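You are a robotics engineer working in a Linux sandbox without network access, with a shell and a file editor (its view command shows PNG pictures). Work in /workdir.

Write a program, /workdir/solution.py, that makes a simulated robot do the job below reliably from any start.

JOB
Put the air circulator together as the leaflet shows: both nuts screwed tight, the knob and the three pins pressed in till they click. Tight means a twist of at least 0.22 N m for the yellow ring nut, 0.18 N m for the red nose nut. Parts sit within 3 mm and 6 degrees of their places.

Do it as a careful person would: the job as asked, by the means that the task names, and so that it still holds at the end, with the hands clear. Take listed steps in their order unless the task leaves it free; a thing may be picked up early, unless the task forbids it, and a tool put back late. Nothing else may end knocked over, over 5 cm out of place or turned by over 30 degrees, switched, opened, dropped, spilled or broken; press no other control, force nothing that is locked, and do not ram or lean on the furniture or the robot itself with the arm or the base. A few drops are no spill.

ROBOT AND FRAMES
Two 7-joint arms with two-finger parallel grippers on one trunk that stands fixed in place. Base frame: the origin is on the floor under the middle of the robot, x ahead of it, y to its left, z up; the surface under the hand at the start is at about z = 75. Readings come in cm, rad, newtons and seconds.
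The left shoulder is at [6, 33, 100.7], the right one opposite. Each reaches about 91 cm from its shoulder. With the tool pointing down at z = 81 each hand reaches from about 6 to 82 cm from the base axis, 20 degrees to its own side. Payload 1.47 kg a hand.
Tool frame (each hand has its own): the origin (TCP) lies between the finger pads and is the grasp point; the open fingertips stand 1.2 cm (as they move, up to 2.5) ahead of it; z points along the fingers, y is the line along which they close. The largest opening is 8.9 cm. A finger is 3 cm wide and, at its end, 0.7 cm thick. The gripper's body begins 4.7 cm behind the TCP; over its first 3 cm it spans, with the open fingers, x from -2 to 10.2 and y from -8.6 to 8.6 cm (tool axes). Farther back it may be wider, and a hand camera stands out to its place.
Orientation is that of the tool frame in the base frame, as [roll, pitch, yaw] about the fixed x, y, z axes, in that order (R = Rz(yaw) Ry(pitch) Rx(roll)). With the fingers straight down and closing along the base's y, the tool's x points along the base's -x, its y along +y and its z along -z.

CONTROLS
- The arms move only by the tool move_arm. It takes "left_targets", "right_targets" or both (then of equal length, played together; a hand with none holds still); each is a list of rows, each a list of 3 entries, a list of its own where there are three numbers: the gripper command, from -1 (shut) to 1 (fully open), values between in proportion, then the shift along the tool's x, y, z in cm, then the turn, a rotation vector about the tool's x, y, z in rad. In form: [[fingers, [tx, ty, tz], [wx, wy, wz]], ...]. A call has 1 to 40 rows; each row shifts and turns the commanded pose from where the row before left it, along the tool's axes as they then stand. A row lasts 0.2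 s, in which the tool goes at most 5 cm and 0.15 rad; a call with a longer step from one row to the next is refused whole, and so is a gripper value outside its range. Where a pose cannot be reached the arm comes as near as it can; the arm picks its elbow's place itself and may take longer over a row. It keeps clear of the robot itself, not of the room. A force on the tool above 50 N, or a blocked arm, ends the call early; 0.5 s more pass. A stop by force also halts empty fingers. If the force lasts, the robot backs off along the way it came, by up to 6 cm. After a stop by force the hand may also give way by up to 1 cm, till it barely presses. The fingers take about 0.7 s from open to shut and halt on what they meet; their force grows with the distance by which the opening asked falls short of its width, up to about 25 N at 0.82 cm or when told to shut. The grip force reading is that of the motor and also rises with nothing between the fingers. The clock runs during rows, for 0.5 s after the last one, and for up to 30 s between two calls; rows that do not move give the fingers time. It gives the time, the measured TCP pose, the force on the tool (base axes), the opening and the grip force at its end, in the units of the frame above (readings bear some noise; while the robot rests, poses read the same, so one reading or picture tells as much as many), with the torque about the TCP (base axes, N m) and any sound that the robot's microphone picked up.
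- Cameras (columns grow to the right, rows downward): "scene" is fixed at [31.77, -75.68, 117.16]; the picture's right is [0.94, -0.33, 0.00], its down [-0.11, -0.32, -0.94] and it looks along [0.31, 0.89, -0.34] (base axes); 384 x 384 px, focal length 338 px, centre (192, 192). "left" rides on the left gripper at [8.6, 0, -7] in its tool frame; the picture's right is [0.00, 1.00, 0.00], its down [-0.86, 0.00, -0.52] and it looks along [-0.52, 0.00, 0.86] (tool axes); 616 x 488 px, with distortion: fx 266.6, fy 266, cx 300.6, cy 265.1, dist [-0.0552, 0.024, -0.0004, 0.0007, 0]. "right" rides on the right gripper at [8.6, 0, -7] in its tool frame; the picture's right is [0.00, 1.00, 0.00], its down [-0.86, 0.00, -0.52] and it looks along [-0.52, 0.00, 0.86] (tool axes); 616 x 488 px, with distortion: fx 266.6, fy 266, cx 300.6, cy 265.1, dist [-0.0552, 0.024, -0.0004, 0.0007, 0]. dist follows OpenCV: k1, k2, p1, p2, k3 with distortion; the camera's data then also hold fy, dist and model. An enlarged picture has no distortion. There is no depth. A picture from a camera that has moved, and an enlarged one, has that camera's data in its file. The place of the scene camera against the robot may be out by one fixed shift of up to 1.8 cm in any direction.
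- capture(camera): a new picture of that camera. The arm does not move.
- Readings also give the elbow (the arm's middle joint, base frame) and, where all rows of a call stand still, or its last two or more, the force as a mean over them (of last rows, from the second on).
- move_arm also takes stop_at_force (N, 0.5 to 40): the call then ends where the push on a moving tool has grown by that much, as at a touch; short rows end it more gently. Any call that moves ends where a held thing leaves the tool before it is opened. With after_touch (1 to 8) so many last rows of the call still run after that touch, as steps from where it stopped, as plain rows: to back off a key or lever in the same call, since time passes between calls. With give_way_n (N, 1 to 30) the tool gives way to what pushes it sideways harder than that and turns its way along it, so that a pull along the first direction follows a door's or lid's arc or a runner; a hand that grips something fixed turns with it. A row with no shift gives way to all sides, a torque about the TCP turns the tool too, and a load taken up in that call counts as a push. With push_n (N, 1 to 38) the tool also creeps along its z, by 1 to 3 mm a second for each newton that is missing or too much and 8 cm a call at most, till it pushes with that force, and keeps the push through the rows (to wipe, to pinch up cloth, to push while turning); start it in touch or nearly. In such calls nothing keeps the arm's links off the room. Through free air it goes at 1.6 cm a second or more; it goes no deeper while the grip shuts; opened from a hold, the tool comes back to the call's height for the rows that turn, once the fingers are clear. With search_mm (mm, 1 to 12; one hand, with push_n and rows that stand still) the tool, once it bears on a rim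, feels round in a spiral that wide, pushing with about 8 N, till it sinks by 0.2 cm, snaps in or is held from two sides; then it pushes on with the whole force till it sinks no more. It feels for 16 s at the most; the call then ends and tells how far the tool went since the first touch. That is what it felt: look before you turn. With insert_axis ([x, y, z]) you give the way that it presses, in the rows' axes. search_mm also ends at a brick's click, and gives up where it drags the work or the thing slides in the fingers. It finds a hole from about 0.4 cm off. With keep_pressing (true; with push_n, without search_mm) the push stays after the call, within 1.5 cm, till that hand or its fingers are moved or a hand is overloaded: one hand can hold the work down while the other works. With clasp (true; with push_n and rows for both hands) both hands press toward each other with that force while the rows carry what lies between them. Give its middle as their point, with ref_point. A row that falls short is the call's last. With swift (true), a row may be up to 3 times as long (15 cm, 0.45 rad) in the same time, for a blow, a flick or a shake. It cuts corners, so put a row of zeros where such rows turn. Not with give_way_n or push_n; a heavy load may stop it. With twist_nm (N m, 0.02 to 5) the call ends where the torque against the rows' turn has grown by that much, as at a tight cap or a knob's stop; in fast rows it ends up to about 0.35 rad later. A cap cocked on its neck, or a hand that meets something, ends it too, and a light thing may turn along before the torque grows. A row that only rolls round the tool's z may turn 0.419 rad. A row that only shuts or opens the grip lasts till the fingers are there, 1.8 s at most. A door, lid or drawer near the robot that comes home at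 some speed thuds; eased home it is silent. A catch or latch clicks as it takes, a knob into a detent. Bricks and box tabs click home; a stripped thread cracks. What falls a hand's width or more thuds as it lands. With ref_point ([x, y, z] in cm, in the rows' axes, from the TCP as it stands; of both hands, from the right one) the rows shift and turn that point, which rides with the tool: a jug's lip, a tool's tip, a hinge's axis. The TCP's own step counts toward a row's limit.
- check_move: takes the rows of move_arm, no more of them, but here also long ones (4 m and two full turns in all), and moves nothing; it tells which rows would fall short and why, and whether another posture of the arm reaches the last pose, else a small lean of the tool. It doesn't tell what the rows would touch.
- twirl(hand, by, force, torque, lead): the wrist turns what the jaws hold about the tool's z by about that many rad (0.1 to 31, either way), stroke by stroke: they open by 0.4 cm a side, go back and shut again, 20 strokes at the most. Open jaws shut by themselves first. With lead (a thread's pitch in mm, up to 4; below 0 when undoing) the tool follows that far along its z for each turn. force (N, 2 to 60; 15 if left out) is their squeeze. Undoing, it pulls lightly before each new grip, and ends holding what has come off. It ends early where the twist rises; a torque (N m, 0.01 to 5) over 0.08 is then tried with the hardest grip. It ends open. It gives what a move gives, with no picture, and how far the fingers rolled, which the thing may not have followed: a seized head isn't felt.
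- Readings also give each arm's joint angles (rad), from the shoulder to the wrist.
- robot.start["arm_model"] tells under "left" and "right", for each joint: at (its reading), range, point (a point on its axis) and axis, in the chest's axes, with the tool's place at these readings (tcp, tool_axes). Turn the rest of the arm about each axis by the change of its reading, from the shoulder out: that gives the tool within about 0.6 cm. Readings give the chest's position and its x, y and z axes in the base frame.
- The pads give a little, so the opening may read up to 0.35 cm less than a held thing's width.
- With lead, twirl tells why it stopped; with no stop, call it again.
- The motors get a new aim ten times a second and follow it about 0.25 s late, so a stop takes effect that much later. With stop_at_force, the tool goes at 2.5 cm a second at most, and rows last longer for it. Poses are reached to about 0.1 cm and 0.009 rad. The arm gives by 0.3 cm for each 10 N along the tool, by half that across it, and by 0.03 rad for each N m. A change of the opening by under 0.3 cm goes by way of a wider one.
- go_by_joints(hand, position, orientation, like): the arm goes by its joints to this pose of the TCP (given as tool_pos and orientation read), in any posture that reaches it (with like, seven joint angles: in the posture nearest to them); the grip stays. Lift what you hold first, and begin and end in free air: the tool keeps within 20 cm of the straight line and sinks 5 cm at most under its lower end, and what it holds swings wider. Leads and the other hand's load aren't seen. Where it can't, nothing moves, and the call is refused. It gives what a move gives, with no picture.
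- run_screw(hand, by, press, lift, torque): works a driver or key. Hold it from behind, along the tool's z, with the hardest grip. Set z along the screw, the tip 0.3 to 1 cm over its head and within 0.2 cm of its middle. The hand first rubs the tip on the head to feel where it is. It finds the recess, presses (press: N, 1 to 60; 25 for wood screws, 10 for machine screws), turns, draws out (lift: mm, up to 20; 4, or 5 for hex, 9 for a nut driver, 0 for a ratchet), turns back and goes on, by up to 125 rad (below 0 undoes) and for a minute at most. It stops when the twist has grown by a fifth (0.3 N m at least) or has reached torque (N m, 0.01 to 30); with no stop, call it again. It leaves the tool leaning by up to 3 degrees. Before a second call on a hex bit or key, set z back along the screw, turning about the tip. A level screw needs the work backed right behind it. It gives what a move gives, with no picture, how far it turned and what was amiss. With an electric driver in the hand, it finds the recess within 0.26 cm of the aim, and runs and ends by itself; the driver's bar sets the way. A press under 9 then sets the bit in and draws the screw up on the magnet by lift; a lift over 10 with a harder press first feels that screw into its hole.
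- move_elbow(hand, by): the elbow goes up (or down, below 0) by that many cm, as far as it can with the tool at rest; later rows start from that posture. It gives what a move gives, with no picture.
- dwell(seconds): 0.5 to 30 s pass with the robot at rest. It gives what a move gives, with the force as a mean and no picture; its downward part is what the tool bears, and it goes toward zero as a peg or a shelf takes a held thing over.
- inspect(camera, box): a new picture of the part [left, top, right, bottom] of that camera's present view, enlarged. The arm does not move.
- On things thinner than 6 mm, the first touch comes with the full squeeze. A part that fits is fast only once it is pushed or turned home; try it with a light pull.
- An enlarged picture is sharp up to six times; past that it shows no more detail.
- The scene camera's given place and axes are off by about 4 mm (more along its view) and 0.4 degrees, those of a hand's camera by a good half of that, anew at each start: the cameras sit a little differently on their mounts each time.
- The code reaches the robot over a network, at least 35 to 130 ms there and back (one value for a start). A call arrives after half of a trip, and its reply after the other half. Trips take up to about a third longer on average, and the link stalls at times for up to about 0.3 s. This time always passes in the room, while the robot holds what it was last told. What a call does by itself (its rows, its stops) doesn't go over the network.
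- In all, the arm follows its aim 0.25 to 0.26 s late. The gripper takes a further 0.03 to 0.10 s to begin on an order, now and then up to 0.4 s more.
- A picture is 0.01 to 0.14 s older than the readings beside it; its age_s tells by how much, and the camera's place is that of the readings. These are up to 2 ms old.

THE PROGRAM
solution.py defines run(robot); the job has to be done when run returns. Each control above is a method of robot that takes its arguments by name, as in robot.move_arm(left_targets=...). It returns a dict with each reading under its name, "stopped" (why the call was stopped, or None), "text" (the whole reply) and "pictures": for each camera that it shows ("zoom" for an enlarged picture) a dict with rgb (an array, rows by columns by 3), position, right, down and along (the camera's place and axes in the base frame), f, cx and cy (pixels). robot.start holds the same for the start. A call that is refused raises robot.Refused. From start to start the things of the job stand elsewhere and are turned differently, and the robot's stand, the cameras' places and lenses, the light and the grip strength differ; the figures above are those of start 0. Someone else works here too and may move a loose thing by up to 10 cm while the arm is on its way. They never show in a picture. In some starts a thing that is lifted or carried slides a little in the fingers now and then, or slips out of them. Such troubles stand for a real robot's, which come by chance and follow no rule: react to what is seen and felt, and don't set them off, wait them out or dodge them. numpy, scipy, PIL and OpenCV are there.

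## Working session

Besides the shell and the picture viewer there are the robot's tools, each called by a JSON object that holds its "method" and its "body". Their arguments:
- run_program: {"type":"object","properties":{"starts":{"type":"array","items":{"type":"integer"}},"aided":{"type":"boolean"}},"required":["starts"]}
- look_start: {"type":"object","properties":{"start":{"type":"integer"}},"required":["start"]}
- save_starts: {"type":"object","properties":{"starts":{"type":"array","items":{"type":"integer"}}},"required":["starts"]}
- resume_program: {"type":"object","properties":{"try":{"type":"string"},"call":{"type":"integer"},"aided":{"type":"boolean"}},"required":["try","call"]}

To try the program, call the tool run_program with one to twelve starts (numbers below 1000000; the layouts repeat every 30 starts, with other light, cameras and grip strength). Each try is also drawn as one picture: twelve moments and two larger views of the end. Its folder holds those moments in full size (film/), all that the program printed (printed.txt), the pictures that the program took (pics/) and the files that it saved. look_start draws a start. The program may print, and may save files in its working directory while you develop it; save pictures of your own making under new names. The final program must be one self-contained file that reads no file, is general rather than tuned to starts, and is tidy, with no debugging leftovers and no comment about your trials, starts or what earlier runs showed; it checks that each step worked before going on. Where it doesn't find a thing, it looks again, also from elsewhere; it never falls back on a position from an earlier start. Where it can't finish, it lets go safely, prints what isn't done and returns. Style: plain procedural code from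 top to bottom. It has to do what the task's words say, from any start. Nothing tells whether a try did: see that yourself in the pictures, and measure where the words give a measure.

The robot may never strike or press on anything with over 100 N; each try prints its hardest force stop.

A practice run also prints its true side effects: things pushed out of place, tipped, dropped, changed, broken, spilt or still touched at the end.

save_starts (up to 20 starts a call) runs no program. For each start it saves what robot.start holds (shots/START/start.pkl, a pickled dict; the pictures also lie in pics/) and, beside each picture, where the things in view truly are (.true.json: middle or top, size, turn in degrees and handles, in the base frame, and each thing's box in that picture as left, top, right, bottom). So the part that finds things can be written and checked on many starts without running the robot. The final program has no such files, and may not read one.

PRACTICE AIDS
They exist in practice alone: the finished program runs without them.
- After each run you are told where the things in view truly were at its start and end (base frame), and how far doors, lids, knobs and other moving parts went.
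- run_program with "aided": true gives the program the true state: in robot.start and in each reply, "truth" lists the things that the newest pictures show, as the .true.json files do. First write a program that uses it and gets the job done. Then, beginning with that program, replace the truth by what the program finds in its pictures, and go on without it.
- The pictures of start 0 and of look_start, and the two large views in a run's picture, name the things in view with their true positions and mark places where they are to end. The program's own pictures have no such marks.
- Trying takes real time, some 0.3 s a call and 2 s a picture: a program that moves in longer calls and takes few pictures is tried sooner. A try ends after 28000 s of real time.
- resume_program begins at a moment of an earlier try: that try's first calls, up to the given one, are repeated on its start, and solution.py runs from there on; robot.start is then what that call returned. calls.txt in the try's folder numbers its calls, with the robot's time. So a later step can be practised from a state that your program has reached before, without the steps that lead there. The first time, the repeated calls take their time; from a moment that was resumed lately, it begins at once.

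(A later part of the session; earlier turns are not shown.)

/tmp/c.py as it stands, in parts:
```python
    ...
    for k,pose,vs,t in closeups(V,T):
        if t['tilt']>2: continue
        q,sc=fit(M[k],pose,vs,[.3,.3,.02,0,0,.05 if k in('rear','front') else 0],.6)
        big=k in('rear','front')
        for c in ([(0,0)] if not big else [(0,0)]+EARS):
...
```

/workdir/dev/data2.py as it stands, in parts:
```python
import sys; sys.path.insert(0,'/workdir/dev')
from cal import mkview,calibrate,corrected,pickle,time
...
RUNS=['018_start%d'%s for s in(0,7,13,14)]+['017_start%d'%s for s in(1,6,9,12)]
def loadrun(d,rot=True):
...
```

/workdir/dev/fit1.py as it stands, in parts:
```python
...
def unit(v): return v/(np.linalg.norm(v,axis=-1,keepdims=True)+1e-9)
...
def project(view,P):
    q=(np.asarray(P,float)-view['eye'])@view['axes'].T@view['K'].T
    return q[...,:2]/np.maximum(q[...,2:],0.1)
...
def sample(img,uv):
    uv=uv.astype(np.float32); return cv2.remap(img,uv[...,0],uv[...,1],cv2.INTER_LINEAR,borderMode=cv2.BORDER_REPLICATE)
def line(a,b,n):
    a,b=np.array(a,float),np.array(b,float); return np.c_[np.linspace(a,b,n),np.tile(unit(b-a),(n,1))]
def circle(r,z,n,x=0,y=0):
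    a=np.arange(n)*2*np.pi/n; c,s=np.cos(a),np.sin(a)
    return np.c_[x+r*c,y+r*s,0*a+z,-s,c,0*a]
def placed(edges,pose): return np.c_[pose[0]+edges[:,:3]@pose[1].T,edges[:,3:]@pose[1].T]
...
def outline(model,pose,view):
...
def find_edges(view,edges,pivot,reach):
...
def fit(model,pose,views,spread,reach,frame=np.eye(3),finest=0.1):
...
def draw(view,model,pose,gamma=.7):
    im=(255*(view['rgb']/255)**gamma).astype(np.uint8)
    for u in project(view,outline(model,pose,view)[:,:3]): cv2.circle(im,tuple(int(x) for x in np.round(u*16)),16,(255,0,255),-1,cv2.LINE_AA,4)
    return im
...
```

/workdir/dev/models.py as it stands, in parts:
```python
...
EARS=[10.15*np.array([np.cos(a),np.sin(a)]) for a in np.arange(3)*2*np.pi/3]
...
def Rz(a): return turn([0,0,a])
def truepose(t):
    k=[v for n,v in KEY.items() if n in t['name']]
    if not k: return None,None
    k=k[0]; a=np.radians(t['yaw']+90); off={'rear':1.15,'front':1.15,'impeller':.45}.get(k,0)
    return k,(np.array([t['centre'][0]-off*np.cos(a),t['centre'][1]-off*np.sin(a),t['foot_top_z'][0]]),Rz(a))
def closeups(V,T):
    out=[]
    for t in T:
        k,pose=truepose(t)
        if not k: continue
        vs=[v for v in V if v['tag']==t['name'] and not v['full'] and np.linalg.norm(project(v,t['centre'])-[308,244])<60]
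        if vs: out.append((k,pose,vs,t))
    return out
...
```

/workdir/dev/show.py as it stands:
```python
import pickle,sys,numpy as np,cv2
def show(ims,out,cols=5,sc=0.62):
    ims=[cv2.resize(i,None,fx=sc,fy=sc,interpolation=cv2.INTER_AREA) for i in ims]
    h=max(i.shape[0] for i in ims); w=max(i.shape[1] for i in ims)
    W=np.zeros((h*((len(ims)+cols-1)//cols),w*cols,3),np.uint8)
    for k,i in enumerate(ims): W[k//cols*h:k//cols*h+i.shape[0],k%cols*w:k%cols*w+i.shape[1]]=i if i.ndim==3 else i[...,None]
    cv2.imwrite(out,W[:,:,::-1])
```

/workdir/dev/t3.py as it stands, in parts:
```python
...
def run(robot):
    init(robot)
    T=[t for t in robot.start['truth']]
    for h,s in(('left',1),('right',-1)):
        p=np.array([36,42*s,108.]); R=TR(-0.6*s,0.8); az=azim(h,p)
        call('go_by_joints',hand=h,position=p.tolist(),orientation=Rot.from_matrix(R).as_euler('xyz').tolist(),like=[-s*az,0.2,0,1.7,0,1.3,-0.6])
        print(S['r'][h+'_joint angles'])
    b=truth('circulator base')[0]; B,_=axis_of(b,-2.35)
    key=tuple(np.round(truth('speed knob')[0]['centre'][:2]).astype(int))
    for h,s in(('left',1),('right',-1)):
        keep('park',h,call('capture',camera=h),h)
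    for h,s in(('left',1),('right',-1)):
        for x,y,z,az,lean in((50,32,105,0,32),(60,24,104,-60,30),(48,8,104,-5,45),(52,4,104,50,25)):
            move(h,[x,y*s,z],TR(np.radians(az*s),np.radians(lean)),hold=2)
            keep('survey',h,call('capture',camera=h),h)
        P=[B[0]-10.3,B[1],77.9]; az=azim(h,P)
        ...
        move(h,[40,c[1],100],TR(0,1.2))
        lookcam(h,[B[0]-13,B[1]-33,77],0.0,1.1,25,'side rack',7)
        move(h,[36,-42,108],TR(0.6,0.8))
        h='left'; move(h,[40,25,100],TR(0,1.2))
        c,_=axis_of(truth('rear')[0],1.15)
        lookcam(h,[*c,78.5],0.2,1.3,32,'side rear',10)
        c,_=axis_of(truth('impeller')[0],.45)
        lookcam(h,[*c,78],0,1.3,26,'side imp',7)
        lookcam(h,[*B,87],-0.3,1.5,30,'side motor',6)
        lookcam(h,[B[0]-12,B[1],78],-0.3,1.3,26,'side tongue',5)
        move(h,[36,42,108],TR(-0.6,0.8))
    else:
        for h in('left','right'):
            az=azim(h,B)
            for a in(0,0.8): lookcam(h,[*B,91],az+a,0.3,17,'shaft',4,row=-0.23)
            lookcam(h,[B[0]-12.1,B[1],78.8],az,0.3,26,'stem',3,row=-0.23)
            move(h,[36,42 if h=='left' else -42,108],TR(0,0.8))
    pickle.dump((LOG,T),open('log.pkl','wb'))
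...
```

```bash
cd /workdir; python3 - <<'E'
s=open('dev/models.py').read()
a=s.index("EARS=");b=s.index("KEY=")
s=s[:a]+'''EARS=[10.05*np.array([np.cos(a),np.sin(a)]) for a in np.arange(3)*2*np.pi/3]
def ears(r,z,n): return [circle(r,z,n,*e) for e in EARS]
M={
'knob':dict(middle=.9,solids=[([(1.34,0.05),(1.34,1.6),(1.2,1.75)],70)],top=circle(1.2,1.75,30)),
'nose':dict(middle=1,solids=[([(1.46,0),(1.46,1.42),(1.1,1.9)],70)],top=circle(1.1,1.9,30)),
'ring':dict(middle=.7,solids=[([(2.27,0.05),(2.27,1.32)],70)],top=circle(1.44,1.38,40)),
'pin':dict(middle=1.85,solids=[([(.8,1.08),(.8,2.5),(.7,2.62)],60),([(.17,0),(.3,.4),(.3,1.05)],30)],top=circle(.7,2.62,20)),
'impeller':dict(middle=3,top=np.vstack([circle(1.86,2.95,60),circle(.42,2.95,30)])),
'rear':dict(middle=2,top=np.vstack([circle(9.0,4.56,80),circle(8.62,4.56,40),circle(1.46,.28,30),circle(2.98,.28,40)]+ears(1.18,4.5,20)+ears(.36,4.5,12))),
'front':dict(middle=2,solids=[([(2.15,4.2),(2.15,5.35)],50),([(9.0,0),(9.0,.8)],80)],top=np.vstack([circle(7.0,3.4,40)]+ears(1.18,.8,20)+ears(.4,.8,12))),
}
'''+s[b:].replace("1.15","1.1")
open('dev/models.py','w').write(s)
s=open('/tmp/c.py').read()
s=s.replace("        big=k in","        if k in('rear','front','impeller') and len(ims)<12: ims+=[draw(v,M[k],q) for v in vs]\n        big=k in")
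s=s.replace("if t['tilt']>2: continue","if t['tilt']>2 or k not in('rear','front','impeller'): continue")
s+="\nshow(ims,'/tmp/a.png',4,.8)"
open('/tmp/c.py','w').write(s)
E
time python3 /tmp/c.py
```

```text
rear [ 0.11 -0.04  0.01] 0.77 | impeller [ 0.11 -0.02 -0.  ] 0.83 | front [ 0.06 -0.    0.  ] 0.52 | 
rear [ 0.06 -0.06  0.01] 0.69 | impeller [-0.2  -0.02  0.  ] 0.79 | front [ 0.01 -0.14  0.  ] 0.53 | 
rear [0.05 0.01 0.  ] 0.74 | impeller [0.01 0.07 0.  ] 0.74 | front [-0.16  0.11 -0.  ] 0.49 | 
rear [ 0.06 -0.05 -0.01] 0.8 | impeller [ 0.12 -0.06  0.01] 0.83 | front [ 0.03  0.11 -0.  ] 0.57 | 
rear [(1.42, 0.32, 1.0), (9.02, 4.56, 0.93), (2.98, 0.28, 0.9), (4.22, 0.24, 0.9), (8.62, 4.56, 0.62), (3.9, 3.2, 0.57), (3.98, 2.52, 0.57), (3.82, 4.16, 0.54), (8.58, 3.12, 0.53)]
rearear [(0.34, 4.5, 1.0), (1.16, 4.58, 0.82), (0.32, 5.58, 0.43)]
impeller [(0.42, 2.94, 1.0), (1.9, 2.9, 0.83), (0.26, 2.46, 0.63), (0.32, 1.42, 0.57), (0.12, 3.5, 0.56), (1.92, -0.26, 0.41)]
front [(2.22, 5.2, 1.0), (6.94, 3.56, 0.92), (9.02, 1.12, 0.91), (8.26, -0.08, 0.9), (8.38, -0.28, 0.9), (7.1, 2.68, 0.89), (8.42, 0.8, 0.81), (7.86, 1.24, 0.8), (7.1, 5.4, 0.64)]
frontear [(0.42, 0.74, 1.0), (1.12, 0.82, 0.78), (0.14, 1.34, 0.7), (0.9, -0.66, 0.47), (1.2, -0.66, 0.47), (1.02, -0.58, 0.46), (1.38, -0.66, 0.46), (1.56, -0.66, 0.46), (0.76, 1.78, 0.45)]
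real	0m30.572s
user	0m28.244s
sys	0m2.822s
```

View /tmp/a.png

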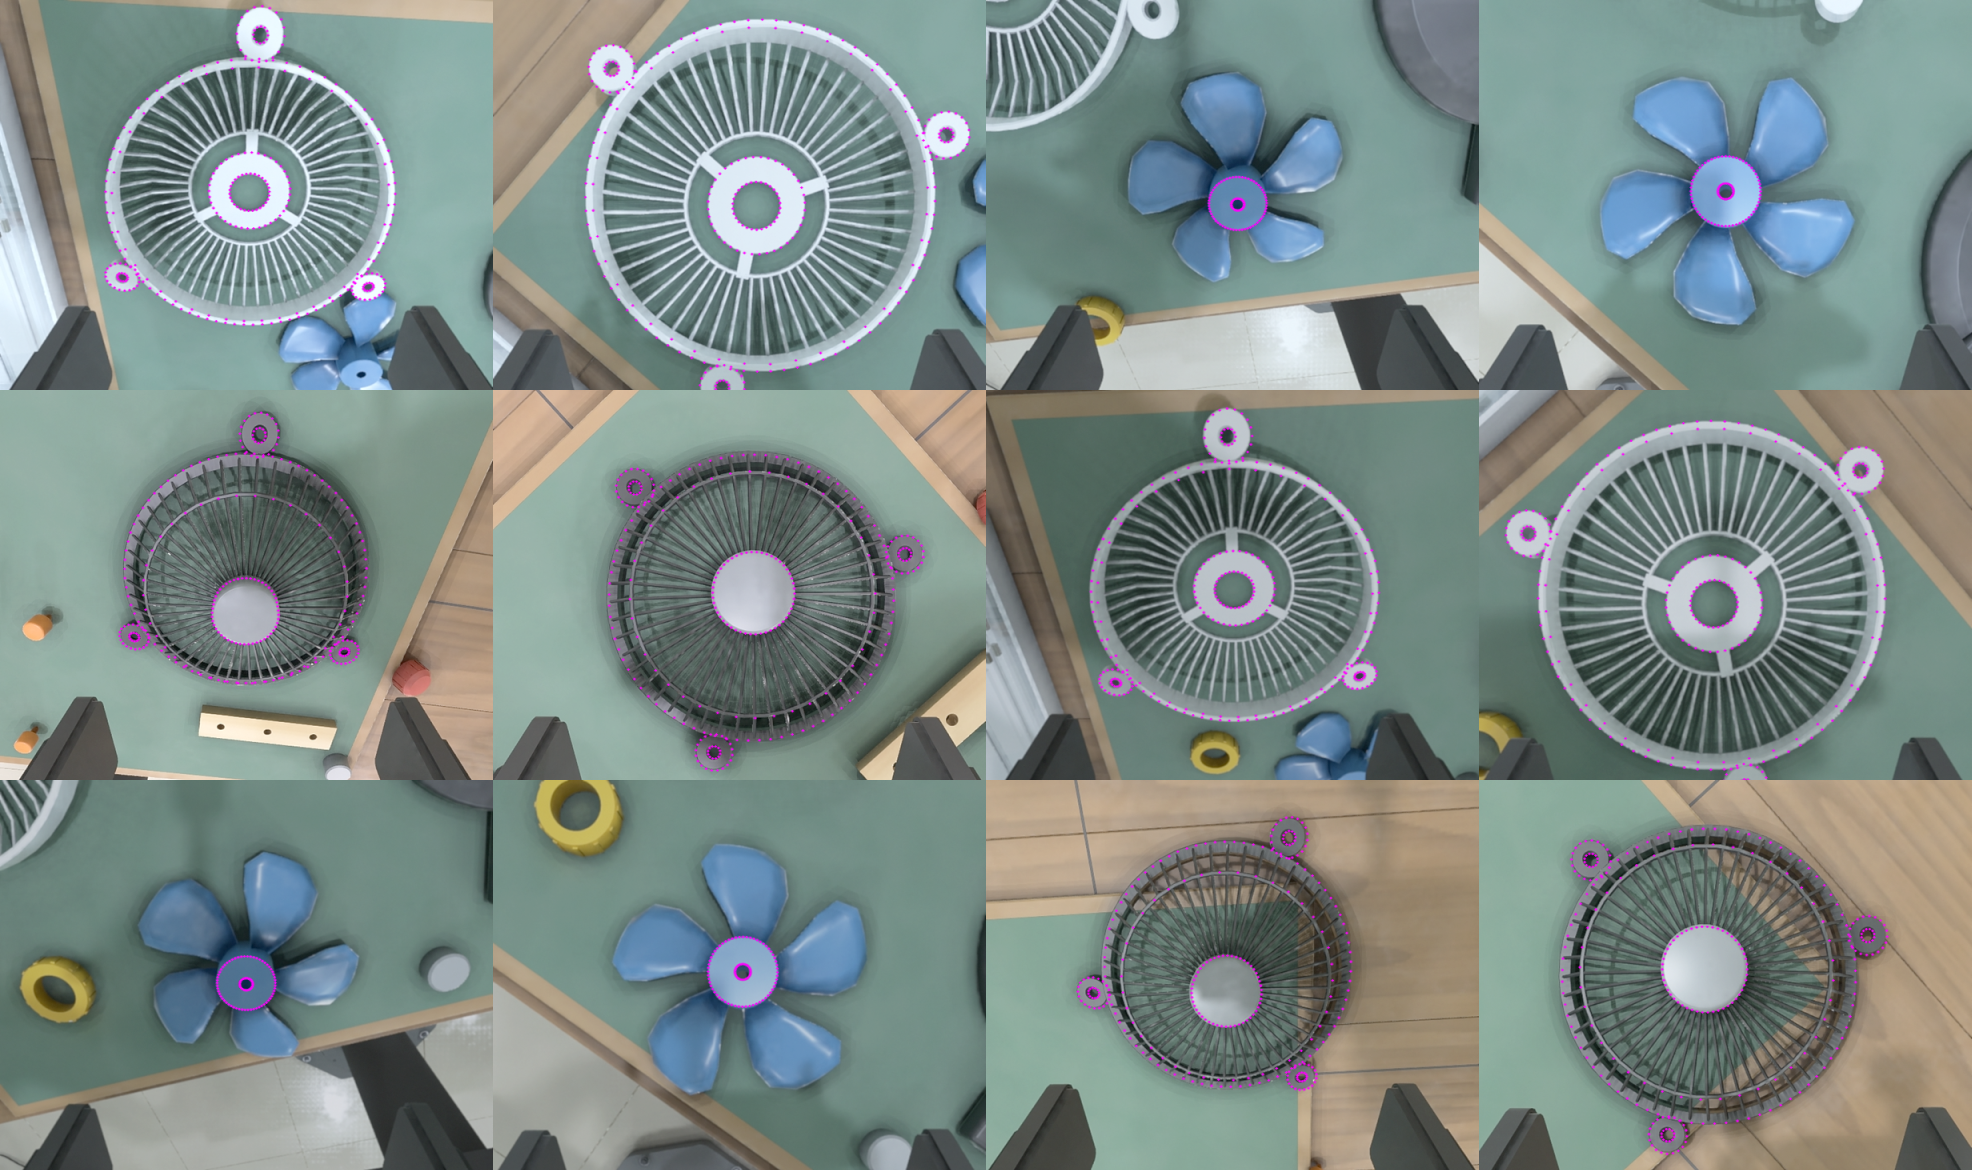

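```bash
cd /workdir; cat > dev/tune.py <<'E'
import sys; sys.path.insert(0,'/workdir/dev')
from data2 import *
from models import *
def box(x0,x1,y,z,n): return [line([x0,s*y,z],[x1,s*y,z],n) for s in(-1,1)]+[line([x0,-y+.4,z],[x0,y-.4,z],n)]
def lugs(r0,r1,y,z):
    return [placed(line([r0,s*y,z],[r1,s*y,z],4),(np.zeros(3),Rz(a))) for a in np.arange(3)*2*np.pi/3 for s in(-1,1)]
def earsE(E,r,z,n): return [circle(r,z,n,E*np.cos(a),E*np.sin(a)) for a in np.arange(3)*2*np.pi/3]
F={
'knob':(lambda r,z0,z1,rt,zt:dict(middle=.9,solids=[([(r,z0),(r,z1),(rt,zt)],70)],top=circle(rt,zt,30)),[1.34,.05,1.6,1.2,1.75]),
'nose':(lambda r,z0,z1,rt,zt:dict(middle=1,solids=[([(r,z0),(r,z1),(rt,zt)],70)],top=circle(rt,zt,30)),[1.46,0,1.42,1.1,1.9]),
'ring':(lambda r,z0,z1,rt,zt:dict(middle=.7,solids=[([(r,z0),(r,z1)],70)],top=circle(rt,zt,40)),[2.27,.05,1.32,1.44,1.38]),
'pin':(lambda r,z0,z1,rt,zt,rs:dict(middle=1.85,solids=[([(r,z0),(r,z1),(rt,zt)],60),([(.17,0),(rs,.4),(rs,1.05)],30)],top=circle(rt,zt,20)),[.8,1.08,2.5,.7,2.62,.3]),
'impeller':(lambda r,z,rt,zt:dict(middle=3,top=np.vstack([circle(r,z,60),circle(rt,zt,30)])),[1.88,2.95,.42,2.95]),
'rear':(lambda a,b,c,d,e,f,g,E,h,i,j:dict(middle=2,top=np.vstack([circle(a,b,80),circle(c,b,40),circle(d,e,30),circle(f,e,40),circle(g,e,30)]+earsE(E,h,i,20)+earsE(E,j,i,12))),[9,4.56,8.62,1.45,.29,2.98,4.22,10.05,1.17,4.55,.35]),
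'front':(lambda a,b,c,d,e,f,g,h,E,i,j,k:dict(middle=2,solids=[([(a,b),(a,c)],50),([(d,e),(d,f)],80)],top=np.vstack([circle(g,h,40)]+earsE(E,i,j,20)+earsE(E,k,j,12))),[2.2,4.0,5.3,9,.4,1.15,6.95,3.55,10.05,1.15,.85,.42]),
'shaft':(lambda a,b,c,d,e,f,g,h,i,j,k:dict(middle=10,top=np.vstack([circle(a,b,24),circle(c,d,30),circle(e,f,40),circle(j,k,30)]+lugs(3.6,4.1,g,i)+lugs(3.6,4.1,h,i))),[.33,15.5,.69,11.2,4.15,9,.55,1.05,9.5,1.22,10.5]),
'base':(lambda a,b,c,d,e,f,g,h,i:dict(middle=1,solids=[([(a,0),(a,b)],90)],top=np.vstack(box(-c,-10.2,d,e,14)+[circle(f,g,16,-h,0),circle(i,15.5,12)])),[10,.6,14.9,3.2,1.8,.28,3,12.1,.33]),
}
D={k:[] for k in F}
for d in RUNS:
    V,T=loadrun(d)
    for k,pose,vs,t in closeups(V,T):
        if t['tilt']<2: D[k].append([pose,vs])
    for t in T:
        k,pose=truepose(t)
        vs=[v for v in V if v['tag']=='side '+str(k)[:5].replace('impel','imp')]
        if vs: D[k].append([pose,vs+[v for v in V if v['tag']=='survey']])
    b=[t for t in T if 'circulator base' in t['name']][0]; B=(np.array([b['centre'][0]+2.4,b['centre'][1],75.9]),np.eye(3))
    vs=[v for v in V if v['tag'] in('motor','shaft','side motor') and not v['full']]
    if len(vs)>1: D['shaft'].append([B,vs])
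    D['base'].append([B,[v for v in V if v['tag'] in('motor','text','tongue','stem','side tongue') or v['tag']=='survey'][-10:]])
ims=[]
for k in sys.argv[1:]:
    f,th=F[k]; th=np.array(th,float); th0=th.copy(); t0=time.time()
    for it in range(3):
        A=np.eye(len(th))/.15**2; b=(th0-th)/.15**2; sc=[]
        for inst in D[k]:
            pose,vs=inst; q,s=fit(f(*th),pose,vs,[.2,.2,0,0,0,.02*(k in('rear','front','shaft','base'))],.4 if it==0 else .11); inst[0]=q; sc.append(s)
            for v in vs:
                e=outline(f(*th),q,v); uv=project(v,e[:,:3]); ok=(uv>3).all(1)&(uv<[612,484]).all(1)
                if ok.sum()<3: continue
                J,st,wh=find_edges(v,e,q[0],.13); span=max(5,.13*v['K'][0,0]/np.median((e[ok,:3]-v['eye'])@v['axes'][2]))
                vote=st*np.exp(-(wh/.6)**2); r=wh[np.arange(len(J)),vote.argmax(1)]; w=vote.max(1)
                n=unit(project(v,e[:,:3]+.01*e[:,3:])-uv)[:,::-1]*[1,-1]; G=[]
                for i in range(len(th)):
                    t=th.copy(); t[i]+=.003; u2=project(v,outline(f(*t),q,v)[:,:3])
                    G.append((np.sum((u2-uv)*n,1)/.003/span)[ok] if len(u2)==len(uv) else np.zeros(ok.sum()))
                G=np.array(G).T.clip(-15,15); A+=(G.T*w)@G/.3**2; b+=(G.T*w)@r/.3**2
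        th+=np.linalg.solve(A,b)
    print(k,th,'score',np.array(sc),'%.0fs'%(time.time()-t0))
    for inst in (D[k][0],D[k][-1]): ims+=[draw(v,f(*th),inst[0]) for v in (inst[1][0],inst[1][-1])]
show(ims,'/tmp/a.png',4,.8)
E
time python3 dev/tune.py knob nose ring pin impeller rear; python3 dev/tune.py front shaft base
```

```text
knob [ 1.35 -0.04  1.48  1.2   1.7 ] score [0.63 0.6  0.7  0.61] 3s
nose [ 1.46 -0.13  1.38  1.1   1.85] score [0.61 0.83 0.77] 2s
ring [ 2.27 -0.12  1.33  1.43  1.39] score [0.77 0.7  0.59 0.75] 2s
pin [0.79 1.06 2.39 0.7  2.57 0.3 ] score [0.66 0.7  0.66 0.72 0.63 0.74 0.8  0.82 0.74 0.84] 5s
impeller [1.89 2.89 0.4  2.94] score [0.67 0.87 0.84 0.7  0.9 ] 3s
rear [ 9.02  4.54  8.62  1.43  0.27  2.99  4.21 10.06  1.16  4.53  0.32] score [0.69 0.8  0.73 0.77 0.83] 6s
front [ 2.19  3.93  5.39  9.02  0.38  1.1   7.01  3.3  10.11  1.1   0.72  0.44] score [0.61 0.78 0.84 0.73 0.82] 10s
shaft [ 0.31 15.5   0.7  11.21  4.1   8.84  0.54  1.    9.33  1.2  10.59] score [0.41 0.43 0.45 0.49 0.49] 9s
base [ 9.98  0.8  14.85  3.17  1.72  0.28  2.92 12.17  0.3 ] score [0.57 0.56 0.51 0.53 0.71 0.7  0.69 0.73] 22s
real	0m31.749s
user	0m40.006s
sys	0m1.902s
```

View /tmp/a.png

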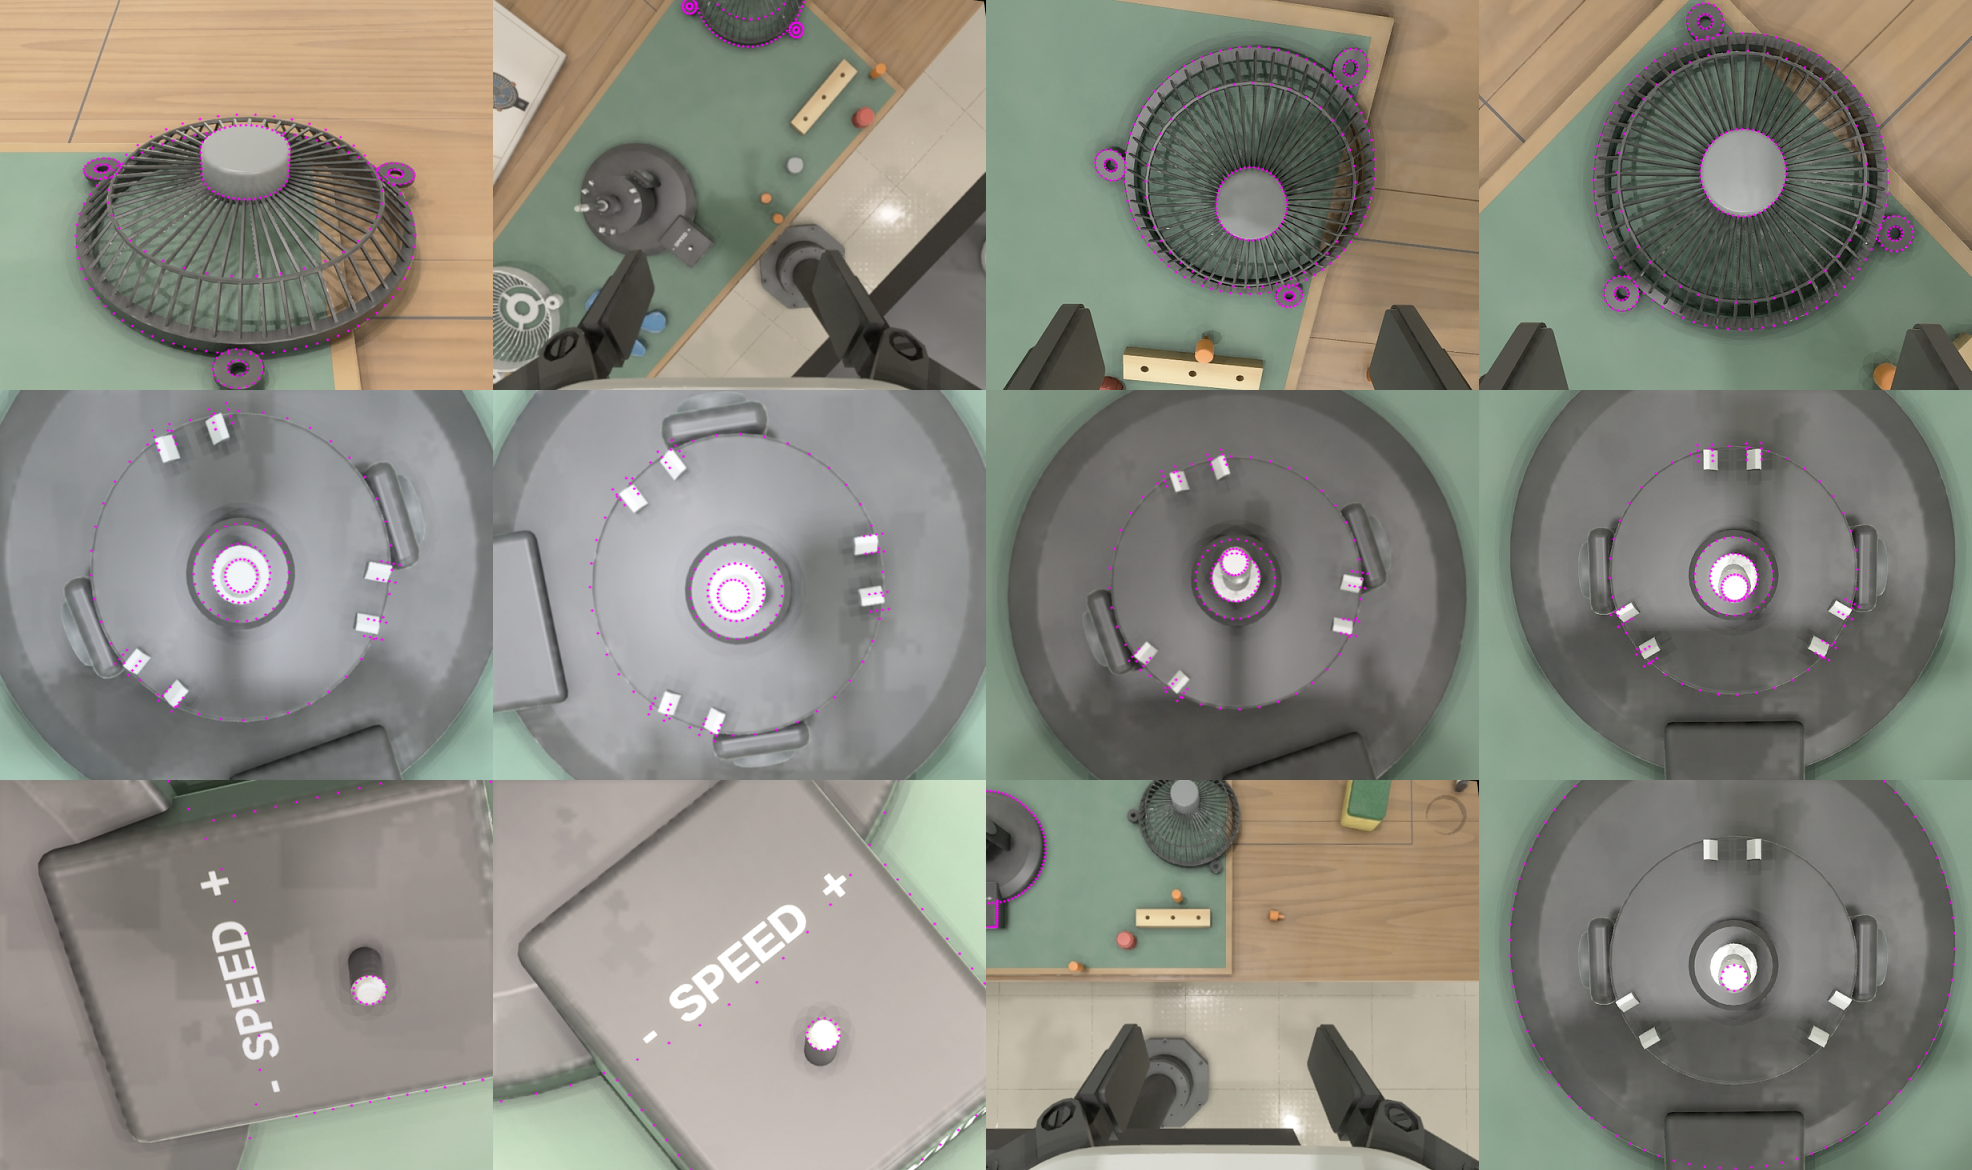

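```bash
cd /workdir; python3 - <<'E'
s=open('dev/models.py').read()
a=s.index("EARS=");b=s.index("KEY=")
s=s[:a]+'''THIRDS=np.arange(3)*2*np.pi/3
EARS=[10.07*np.array([np.cos(a),np.sin(a),0]) for a in THIRDS]
def ears(r,z,n): return [circle(r,z,n,*e[:2]) for e in EARS]
M={
'knob':dict(middle=.9,solids=[([(1.35,0),(1.35,1.5),(1.2,1.72)],70)],top=circle(1.2,1.72,30)),
'nose':dict(middle=1,solids=[([(1.46,-.05),(1.46,1.4),(1.1,1.88)],70)],top=circle(1.1,1.88,30)),
'ring':dict(middle=.7,solids=[([(2.27,-.05),(2.27,1.33)],70)],top=circle(1.43,1.39,40)),
'pin':dict(middle=1.85,solids=[([(.79,1.06),(.79,2.42),(.7,2.58)],60),([(.17,0),(.3,.4),(.3,1.05)],30)],top=circle(.7,2.58,20)),
'impeller':dict(middle=3,top=np.vstack([circle(1.89,2.92,60),circle(.4,2.95,30)])),
'rear':dict(middle=2,top=np.vstack([circle(9.02,4.55,80),circle(8.62,4.55,40),circle(1.44,.28,30),circle(2.99,.28,40),circle(4.21,.28,30)]+ears(1.16,4.54,20)+ears(.33,4.54,12))),
'front':dict(middle=2,solids=[([(2.19,3.9),(2.19,5.39)],50),([(9.02,.4),(9.02,1.1)],80)],top=np.vstack([circle(7.03,3.25,30)]+ears(1.12,.72,20)+ears(.44,.72,12))),
}
'''+s[b:]
open('dev/models.py','w').write(s)
E
cat > /tmp/c.py <<'E'
import sys; sys.path.insert(0,'/workdir/dev')
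from data2 import *
from models import *
from scipy.cluster.vq import kmeans2
rng=np.random.default_rng(0); X={}
def add(k,v,g,P=None,mask=None,n=60):
    t=cv2.GaussianBlur(v['tones'],(0,0),.7)-g
    if mask is not None: a=t[mask>0]
    else:
        uv=project(v,P); ok=(uv>5).all(1)&(uv[:,0]<610)&(uv[:,1]<285); a=sample(t,uv[ok][None])[0] if ok.any() else []
    if len(a): X.setdefault(k,[]).append(a[rng.integers(len(a),size=n)])
def rect(x0,x1,y0,y1,z): return np.c_[rng.uniform(x0,x1,300),rng.uniform(y0,y1,300),np.full(300,z)]
for d in RUNS:
    V,T=loadrun(d)
    b=[t for t in T if 'circulator base' in t['name']][0]; B=np.array([b['centre'][0]+2.4,b['centre'][1],75.9])
    for h in('left','right'):
        S=[v for v in V if v['hand']==h]
        f=np.vstack([v['tones'][:290:4,::4].reshape(-1,3) for v in S if v['tag']=='survey']); g=np.median(f[(f[:,0]<-.14)&(f[:,1]<.05)&(f[:,2]>1.55)],0)
        for v in S:
            if v['tag'].startswith('side') or (d.endswith('_start7') and not v['full']): continue
            for t in T:
                k,pose=truepose(t)
                if k in('knob','nose','pin','ring') and t['tilt']<2 and (v['tag']==t['name'] or v['tag'] in('survey','park')):
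                    uv=project(v,outline(dict(solids=M[k]['solids'][:1]),pose,v)[:,:3]); c=uv.mean(0)
                    if (c<10).any() or c[0]>606 or c[1]>(280 if v['full'] else 478): continue
                    if k=='ring': add(k,v,g,placed(circle(1.85,1.4,30),pose)[:,:3]); continue
                    m=np.zeros((488,616),np.uint8); cv2.fillConvexPoly(m,np.round(c+.72*(uv-c)).astype(np.int32),1); add(k,v,g,mask=m)
                if v['tag'] in('survey','park'):
                    if k=='rear': add('white',v,g,placed(circle(2.2,.3,30),pose)[:,:3])
                    if k=='impeller': add('blue',v,g,placed(circle(1.2,3,30),pose)[:,:3])
            if v['tag'] in('survey','park'):
                add('green',v,g,B+rect(5,14,-19,-14,0)); add('wood',v,g,B+rect(20,30,-55,-35,-.9));add('wood',v,g,B+rect(-22.7,-22.2,-30,30,0))
                add('rack',v,g,B+rect(-12.3,-12.1,-37,-29,1)); add('black',v,g,B+rect(-6,6,-6,6,1)); add('box',v,g,B+rect(-5,10,52,62,1)); add('floor',v,g,B+rect(-32,-28,-40,-25,0))
for k,a in X.items():
    a=np.vstack(a); c,l=kmeans2(a,3,seed=1,minit='++'); print(k,len(a),[(tuple(np.round(c[i].astype(float),2).tolist()),int(100*np.mean(l==i))) for i in range(3)],np.percentile(a,[3,97],axis=0).ravel())
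pickle.dump(X,open('/tmp/X.pkl','wb'))
E
python3 /tmp/c.py
```

```text
white 2100 [((0.21, 0.13, 0.27), 58), ((0.19, 0.14, 0.25), 37), ((0.18, 0.11, 0.05), 3)] [0.17 0.11 0.1  0.22 0.16 0.29]
blue 1980 [((-0.1, 0.4, 0.1), 26), ((-0.19, 0.42, 0.05), 52), ((0.05, 0.31, 0.19), 21)] [-0.23  0.26 -0.02  0.1   0.44  0.23]
knob 2760 [((0.19, 0.12, 0.05), 18), ((0.2, 0.15, 0.18), 66), ((0.16, 0.09, -0.11), 15)] [ 0.13  0.07 -0.16  0.22  0.16  0.23]
nose 2760 [((0.94, -0.03, -0.23), 16), ((0.78, 0.08, 0.09), 39), ((0.94, 0.03, -0.01), 44)] [ 0.67 -0.05 -0.3   1.02  0.11  0.14]
pin 8580 [((0.72, -0.61, -0.14), 21), ((0.66, -0.43, 0.04), 45), ((0.56, -0.24, 0.11), 32)] [ 0.48 -0.7  -0.2   0.76 -0.14  0.18]
green 4500 [((-0.01, -0.0, 0.02), 52), ((0.0, 0.0, 0.04), 23), ((-0.01, -0.0, -0.01), 24)] [-0.02 -0.01 -0.03  0.01  0.01  0.05]
wood 5400 [((0.41, -0.14, 0.09), 53), ((0.44, -0.16, 0.01), 44), ((0.13, 0.19, -0.05), 1)] [ 0.38 -0.19 -0.04  0.46 -0.07  0.14]
rack 2760 [((0.37, -0.17, 0.18), 50), ((0.32, -0.14, 0.19), 40), ((0.37, -0.18, 0.12), 9)] [ 0.29 -0.2   0.11  0.4  -0.11  0.23]
black 4620 [((0.19, 0.12, -0.35), 24), ((0.18, 0.11, -0.56), 13), ((0.21, 0.14, -0.14), 62)] [ 0.15  0.07 -0.62  0.23  0.17 -0.03]
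box 720 [((0.18, 0.16, 0.23), 36), ((0.19, 0.16, 0.29), 31), ((0.2, 0.14, 0.26), 31)] [0.17 0.12 0.19 0.21 0.17 0.3 ]
floor 1860 [((0.26, 0.04, 0.19), 57), ((0.26, 0.04, 0.11), 31), ((0.22, 0.1, -0.26), 11)] [ 0.21  0.02 -0.37  0.28  0.13  0.23]
ring 1320 [((0.32, -0.34, 0.22), 15), ((0.39, -0.55, 0.13), 37), ((0.4, -0.77, 0.07), 46)] [ 0.27 -0.88 -0.    0.43 -0.26  0.24]
```

```bash
cd /workdir; cat > dev/find1.py <<'E'
from fit1 import *
from models import M,EARS,THIRDS,Rz
BOARD=75.9
COLOURS={'green':[(0,0,0),(0,0,-.2)],'wood':[(.44,-.16,.02),(.41,-.14,.09),(.47,-.2,-.15)],'rack':[(.35,-.16,.19)],'floor':[(.27,.03,.15)],
'pale':[(.2,.14,.27),(.2,.14,.1)],'black':[(.2,.13,-.12),(.19,.12,-.45)],'blue':[(-.17,.41,.06),(.05,.31,.19),(-.17,.41,-.2)],
'red':[(.94,0,-.15),(.78,.08,.09),(.58,.12,.2),(.7,-.02,0)],'orange':[(.72,-.6,-.1),(.66,-.43,.04),(.58,-.25,.13)],'yellow':[(.4,-.77,0),(.38,-.52,.15),(.32,-.36,.24)]}
CELL=0.25; ORIGIN=np.array([25.,-80]); SHAPE=(340,640)
GRID=np.stack(np.meshgrid(*[ORIGIN[k]+CELL*np.arange(SHAPE[k]) for k in(0,1)],indexing='ij'),-1)
def paint(view,green):
    t=cv2.GaussianBlur(view['tones'],(0,0),.7)-green
    return np.argmin([np.min([((t-np.float32(c))**2).sum(-1) for c in cs],0) for cs in COLOURS.values()],0).astype(np.uint8)
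def chart(views,height):
    sums=np.zeros((len(COLOURS),)+SHAPE,np.float32)
    for v in views:
        uv=project(v,np.dstack([GRID,np.full(SHAPE,BOARD+height)])).astype(np.float32)
        label=cv2.remap(np.where(v['hidden']>0,255,v['paint']).astype(np.uint8),uv[...,0],uv[...,1],cv2.INTER_NEAREST,borderValue=255)
        sums+=label==np.arange(len(COLOURS))[:,None,None]
    return dict(zip(COLOURS,sums/np.maximum(sums.sum(0),1)),seen=sums.sum(0)>0)
def disc(outer,inner=-1):
    n=int(outer/CELL)+1; r=CELL*np.hypot(*np.mgrid[-n:n+1,-n:n+1]); return ((r<=outer)&(r>inner)).astype(np.uint8)
def share(layer,outer,inner=-1):
    k=disc(outer,inner); return cv2.filter2D(layer,-1,k/k.sum())
def cell(P): return tuple(np.clip(np.round((np.asarray(P)[...,k]-ORIGIN[k])/CELL).astype(int),0,SHAPE[k]-1) for k in(0,1))
def peaks(score,floor,apart,n):
    score=score.copy(); out=[]
    while len(out)<n and score.max()>floor:
        at=GRID[np.unravel_index(score.argmax(),SHAPE)]; near=np.linalg.norm(GRID-at,axis=2)<apart
        w=np.maximum(score-.8*score.max(),0)*near; out.append((np.r_[np.tensordot(w,GRID,2)/w.sum(),BOARD],float(score.max()))); score[near]=0
    return out
def room(views):
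    c=chart(views,0)
    n,lab,stats,_=cv2.connectedComponentsWithStats(cv2.morphologyEx((c['green']>.3).astype(np.uint8),cv2.MORPH_OPEN,disc(.8)))
    cells=cv2.findNonZero((lab==1+stats[1:,4].argmax()).astype(np.uint8))
    mat=cv2.fillConvexPoly(np.zeros(SHAPE,np.uint8),np.round(cv2.boxPoints(cv2.minAreaRect(cells))).astype(np.int32),1)
    away=cv2.distanceTransform(1-mat,cv2.DIST_L2,5)*CELL
    table=GRID[...,0]>GRID[mat>0][:,0].min()-1.5
    tall=((c['pale']>.6)&(away>2)&table).astype(np.uint8)
    tall=cv2.morphologyEx(cv2.morphologyEx(tall,cv2.MORPH_OPEN,disc(1.6)),cv2.MORPH_CLOSE,disc(8))
    zone=(away<16)&table&(cv2.dilate(tall,disc(1))==0)
    rack=cv2.morphologyEx(((chart(views,1.2)['rack']>.4)&(cv2.erode(mat,disc(.5))>0)).astype(np.uint8),cv2.MORPH_CLOSE,disc(.8))
    rack=cv2.morphologyEx(rack,cv2.MORPH_OPEN,disc(1))
    return dict(mat=mat,tall=tall,zone=zone,rack=rack,away=away)
def scores(views):
    low,mid,high=chart(views,.7),chart(views,1.6),chart(views,4.8)
    plain=mid['pale']+mid['black']
    return dict(
     base=share(low['black'],9.5,4)-share(low['black'],12,10.5),
     rear=share(high['pale'],9.1,8.4)/2+share(low['pale'],3,1.5)/2-share(high['pale'],12,10),
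     front=(share(low['black'],9.1,8.2)-share(low['black'],11,9.6))/2+(share(high['pale']+high['black']/2,2)-share(high['pale'],4.5,3))/2,
     impeller=1.5*share(mid['blue'],7),
     ring=share(low['yellow'],2.3,1.4)-share(low['yellow'],4.5,3.2),
     nose=share(mid['red'],1.3)-share(mid['red'],3.5,2.6),
     pin=share(mid['orange'],.75)-share(mid['orange']+mid['red']+mid['yellow'],2.2,1.6),
     knob=share(mid['pale'],1.3)-share(plain,3.2,2.3))
E
cat > /tmp/c.py <<'E'
import sys; sys.path.insert(0,'/workdir/dev')
from data2 import *
from models import *
from find1 import *
ims=[]
hid=np.zeros((488,616),np.uint8)
for s in(-1,1): cv2.fillConvexPoly(hid,np.array([[300+s*a,b] for a,b in((85,300),(140,300),(330,488),(40,488))]),1)
hid[440:]=1
PAL=np.array([(60,140,80),(150,100,60),(240,200,120),(200,190,170),(255,255,255),(0,0,0),(0,80,255),(255,0,0),(255,130,0),(255,255,0)])
for d in RUNS:
    V,T=loadrun(d,False); S=[]
    for h in('left','right'):
        W=[v for v in V if v['hand']==h and v['tag'] in('survey','park')]
        W=[W[i] for i in ((0,1,3) if d[2]=='8' else (0,1,3))]
        f=np.vstack([v['tones'][:290:4,::4].reshape(-1,3) for v in W]); g=np.median(f[(f[:,0]<-.14)&(f[:,1]<.05)&(f[:,2]>1.55)],0)
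        for v in W: v['hidden']=hid; v['paint']=paint(v,g)
        S+=W
    r=room(S); c=chart(S,1.5)
    im=np.tensordot(np.stack([c[k] for k in COLOURS],-1),PAL,1); im[~r['zone']]*=.6; im[r['tall']>0]=im[r['tall']>0]*.5+(100,0,100); im[r['rack']>0]=(0,255,255)
    ims.append(im[::-1,::-1].astype(np.uint8))
    for views in([S] if d[2]=='7' else [S,S[::3]]):
        sc=scores(views); o=d[4:]+' '; B=peaks(sc['base']*r['zone'],.05,15,1)[0][0]
        for k in sc:
            tr=[truepose(t)[1][0] for t in T if truepose(t)[0]==k] if k!='base' else [np.array([t['centre'][0]+2.4,t['centre'][1]]) for t in T if 'circulator base' in t['name']]
            z=r['zone']&(np.linalg.norm(GRID-B[:2],axis=2)>(-1 if k=='base' else 10))
            pk=peaks(sc[k]*z,.02,10 if k in('base','rear','front','impeller') else 1.8 if k=='pin' else 3,len(tr)+1)
            o+=k[:3]+':'+','.join('%.2f(%.1f)'%(s,min(np.linalg.norm(p[:2]-t[:2]) for t in tr)) if i<len(tr) else '%.2f'%s for i,(p,s) in enumerate(pk))+' '
        print(o)
show(ims,'/tmp/a.png',3,1)
E
time python3 /tmp/c.py
```

```text
start0 bas:0.80(0.0),0.38 rea:0.79(0.6),0.24 fro:0.88(0.1),0.28 imp:1.06(0.5),0.23 rin:0.66(0.1),0.22 nos:0.91(0.2) pin:0.86(0.1),0.72(0.1),0.72(0.1),0.06 kno:0.88(0.2),0.50 
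start0 bas:0.73(0.0),0.43 rea:0.80(0.9),0.28 fro:0.84(0.1),0.33 imp:1.06(0.6),0.25 rin:0.65(0.0),0.20 nos:0.85(0.4),0.16 pin:0.87(0.1),0.84(0.2),0.84(0.1),0.23 kno:0.84(0.3),0.61 
start7 bas:0.80(0.1),0.36 rea:0.75(0.6),0.14 fro:0.87(0.0),0.27 imp:1.06(0.6),0.23 rin:0.98(0.1),0.14 nos:0.94(0.3) pin:0.91(0.1),0.89(0.0),0.89(0.1) kno:0.85(0.2),0.56 
start7 bas:0.72(0.1),0.40 rea:0.80(0.7),0.27 fro:0.86(0.2),0.32 imp:1.07(0.8),0.23 rin:0.96(0.1),0.16 nos:0.86(0.3),0.13 pin:0.91(0.2),0.89(0.1),0.87(0.0),0.08 kno:0.81(0.3),0.64 
start13 bas:0.80(0.1),0.40 rea:0.78(0.6),0.17 fro:0.89(0.1),0.27 imp:1.07(0.6),0.21 rin:0.99(0.1),0.15 nos:0.96(0.2),0.10 pin:0.91(0.1),0.90(0.0),0.89(0.1),0.15 kno:0.95(0.0),0.49 
start13 bas:0.71(0.2),0.40 rea:0.78(0.7),0.39 fro:0.90(0.1),0.33 imp:1.09(0.8),0.22 rin:0.99(0.0),0.17 nos:0.93(0.1),0.20 pin:0.90(0.1),0.88(0.1),0.88(0.1),0.37 kno:0.92(0.1),0.67 
start14 bas:0.81(0.1),0.32 rea:0.85(0.5),0.21 fro:0.88(0.3),0.29 imp:1.09(0.4),0.24 rin:0.97(0.2),0.15 nos:0.96(0.3) pin:0.85(0.3),0.85(0.2),0.85(0.1),0.21 kno:0.61(86.8),0.52 
start14 bas:0.72(0.1),0.37 rea:0.87(0.7),0.30 fro:0.84(0.3),0.29 imp:1.10(0.6),0.25 rin:0.95(0.1),0.16 nos:0.93(0.5),0.10 pin:0.88(0.3),0.87(0.3),0.80(0.4),0.33 kno:0.68(86.5),0.66 
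start1 bas:0.83(0.3),0.32 rea:0.78(0.6),0.21 fro:0.90(0.2),0.29 imp:1.06(0.4),0.21 rin:0.97(0.1),0.15 nos:0.98(0.6) pin:0.91(0.1),0.86(0.1),0.85(0.1),0.04 kno:0.89(0.1),0.65 
start6 bas:0.83(0.2),0.40 rea:0.80(0.6),0.27 fro:0.84(0.2),0.27 imp:1.07(0.3),0.22 rin:0.98(0.1),0.13 nos:0.99(0.1) pin:0.98(0.6),0.98(0.2),0.86(0.0) kno:0.95(0.1),0.62 
start9 bas:0.84(0.1),0.35 rea:0.82(0.7),0.19 fro:0.91(0.2),0.33 imp:1.08(0.4),0.23 rin:1.00(0.1),0.14 nos:1.00(0.1) pin:0.87(0.1),0.74(0.2),0.69(0.1),0.03 kno:0.91(0.1),0.75 
start12 bas:0.78(0.2),0.38 rea:0.81(0.7),0.24 fro:0.90(0.1),0.32 imp:1.07(0.6),0.23 rin:1.00(0.1),0.15 nos:0.96(0.1) pin:0.94(0.1),0.93(0.1),0.76(1.0),0.26 kno:0.90(0.0),0.77 
real	0m47.435s
user	0m46.468s
sys	0m1.030s
```

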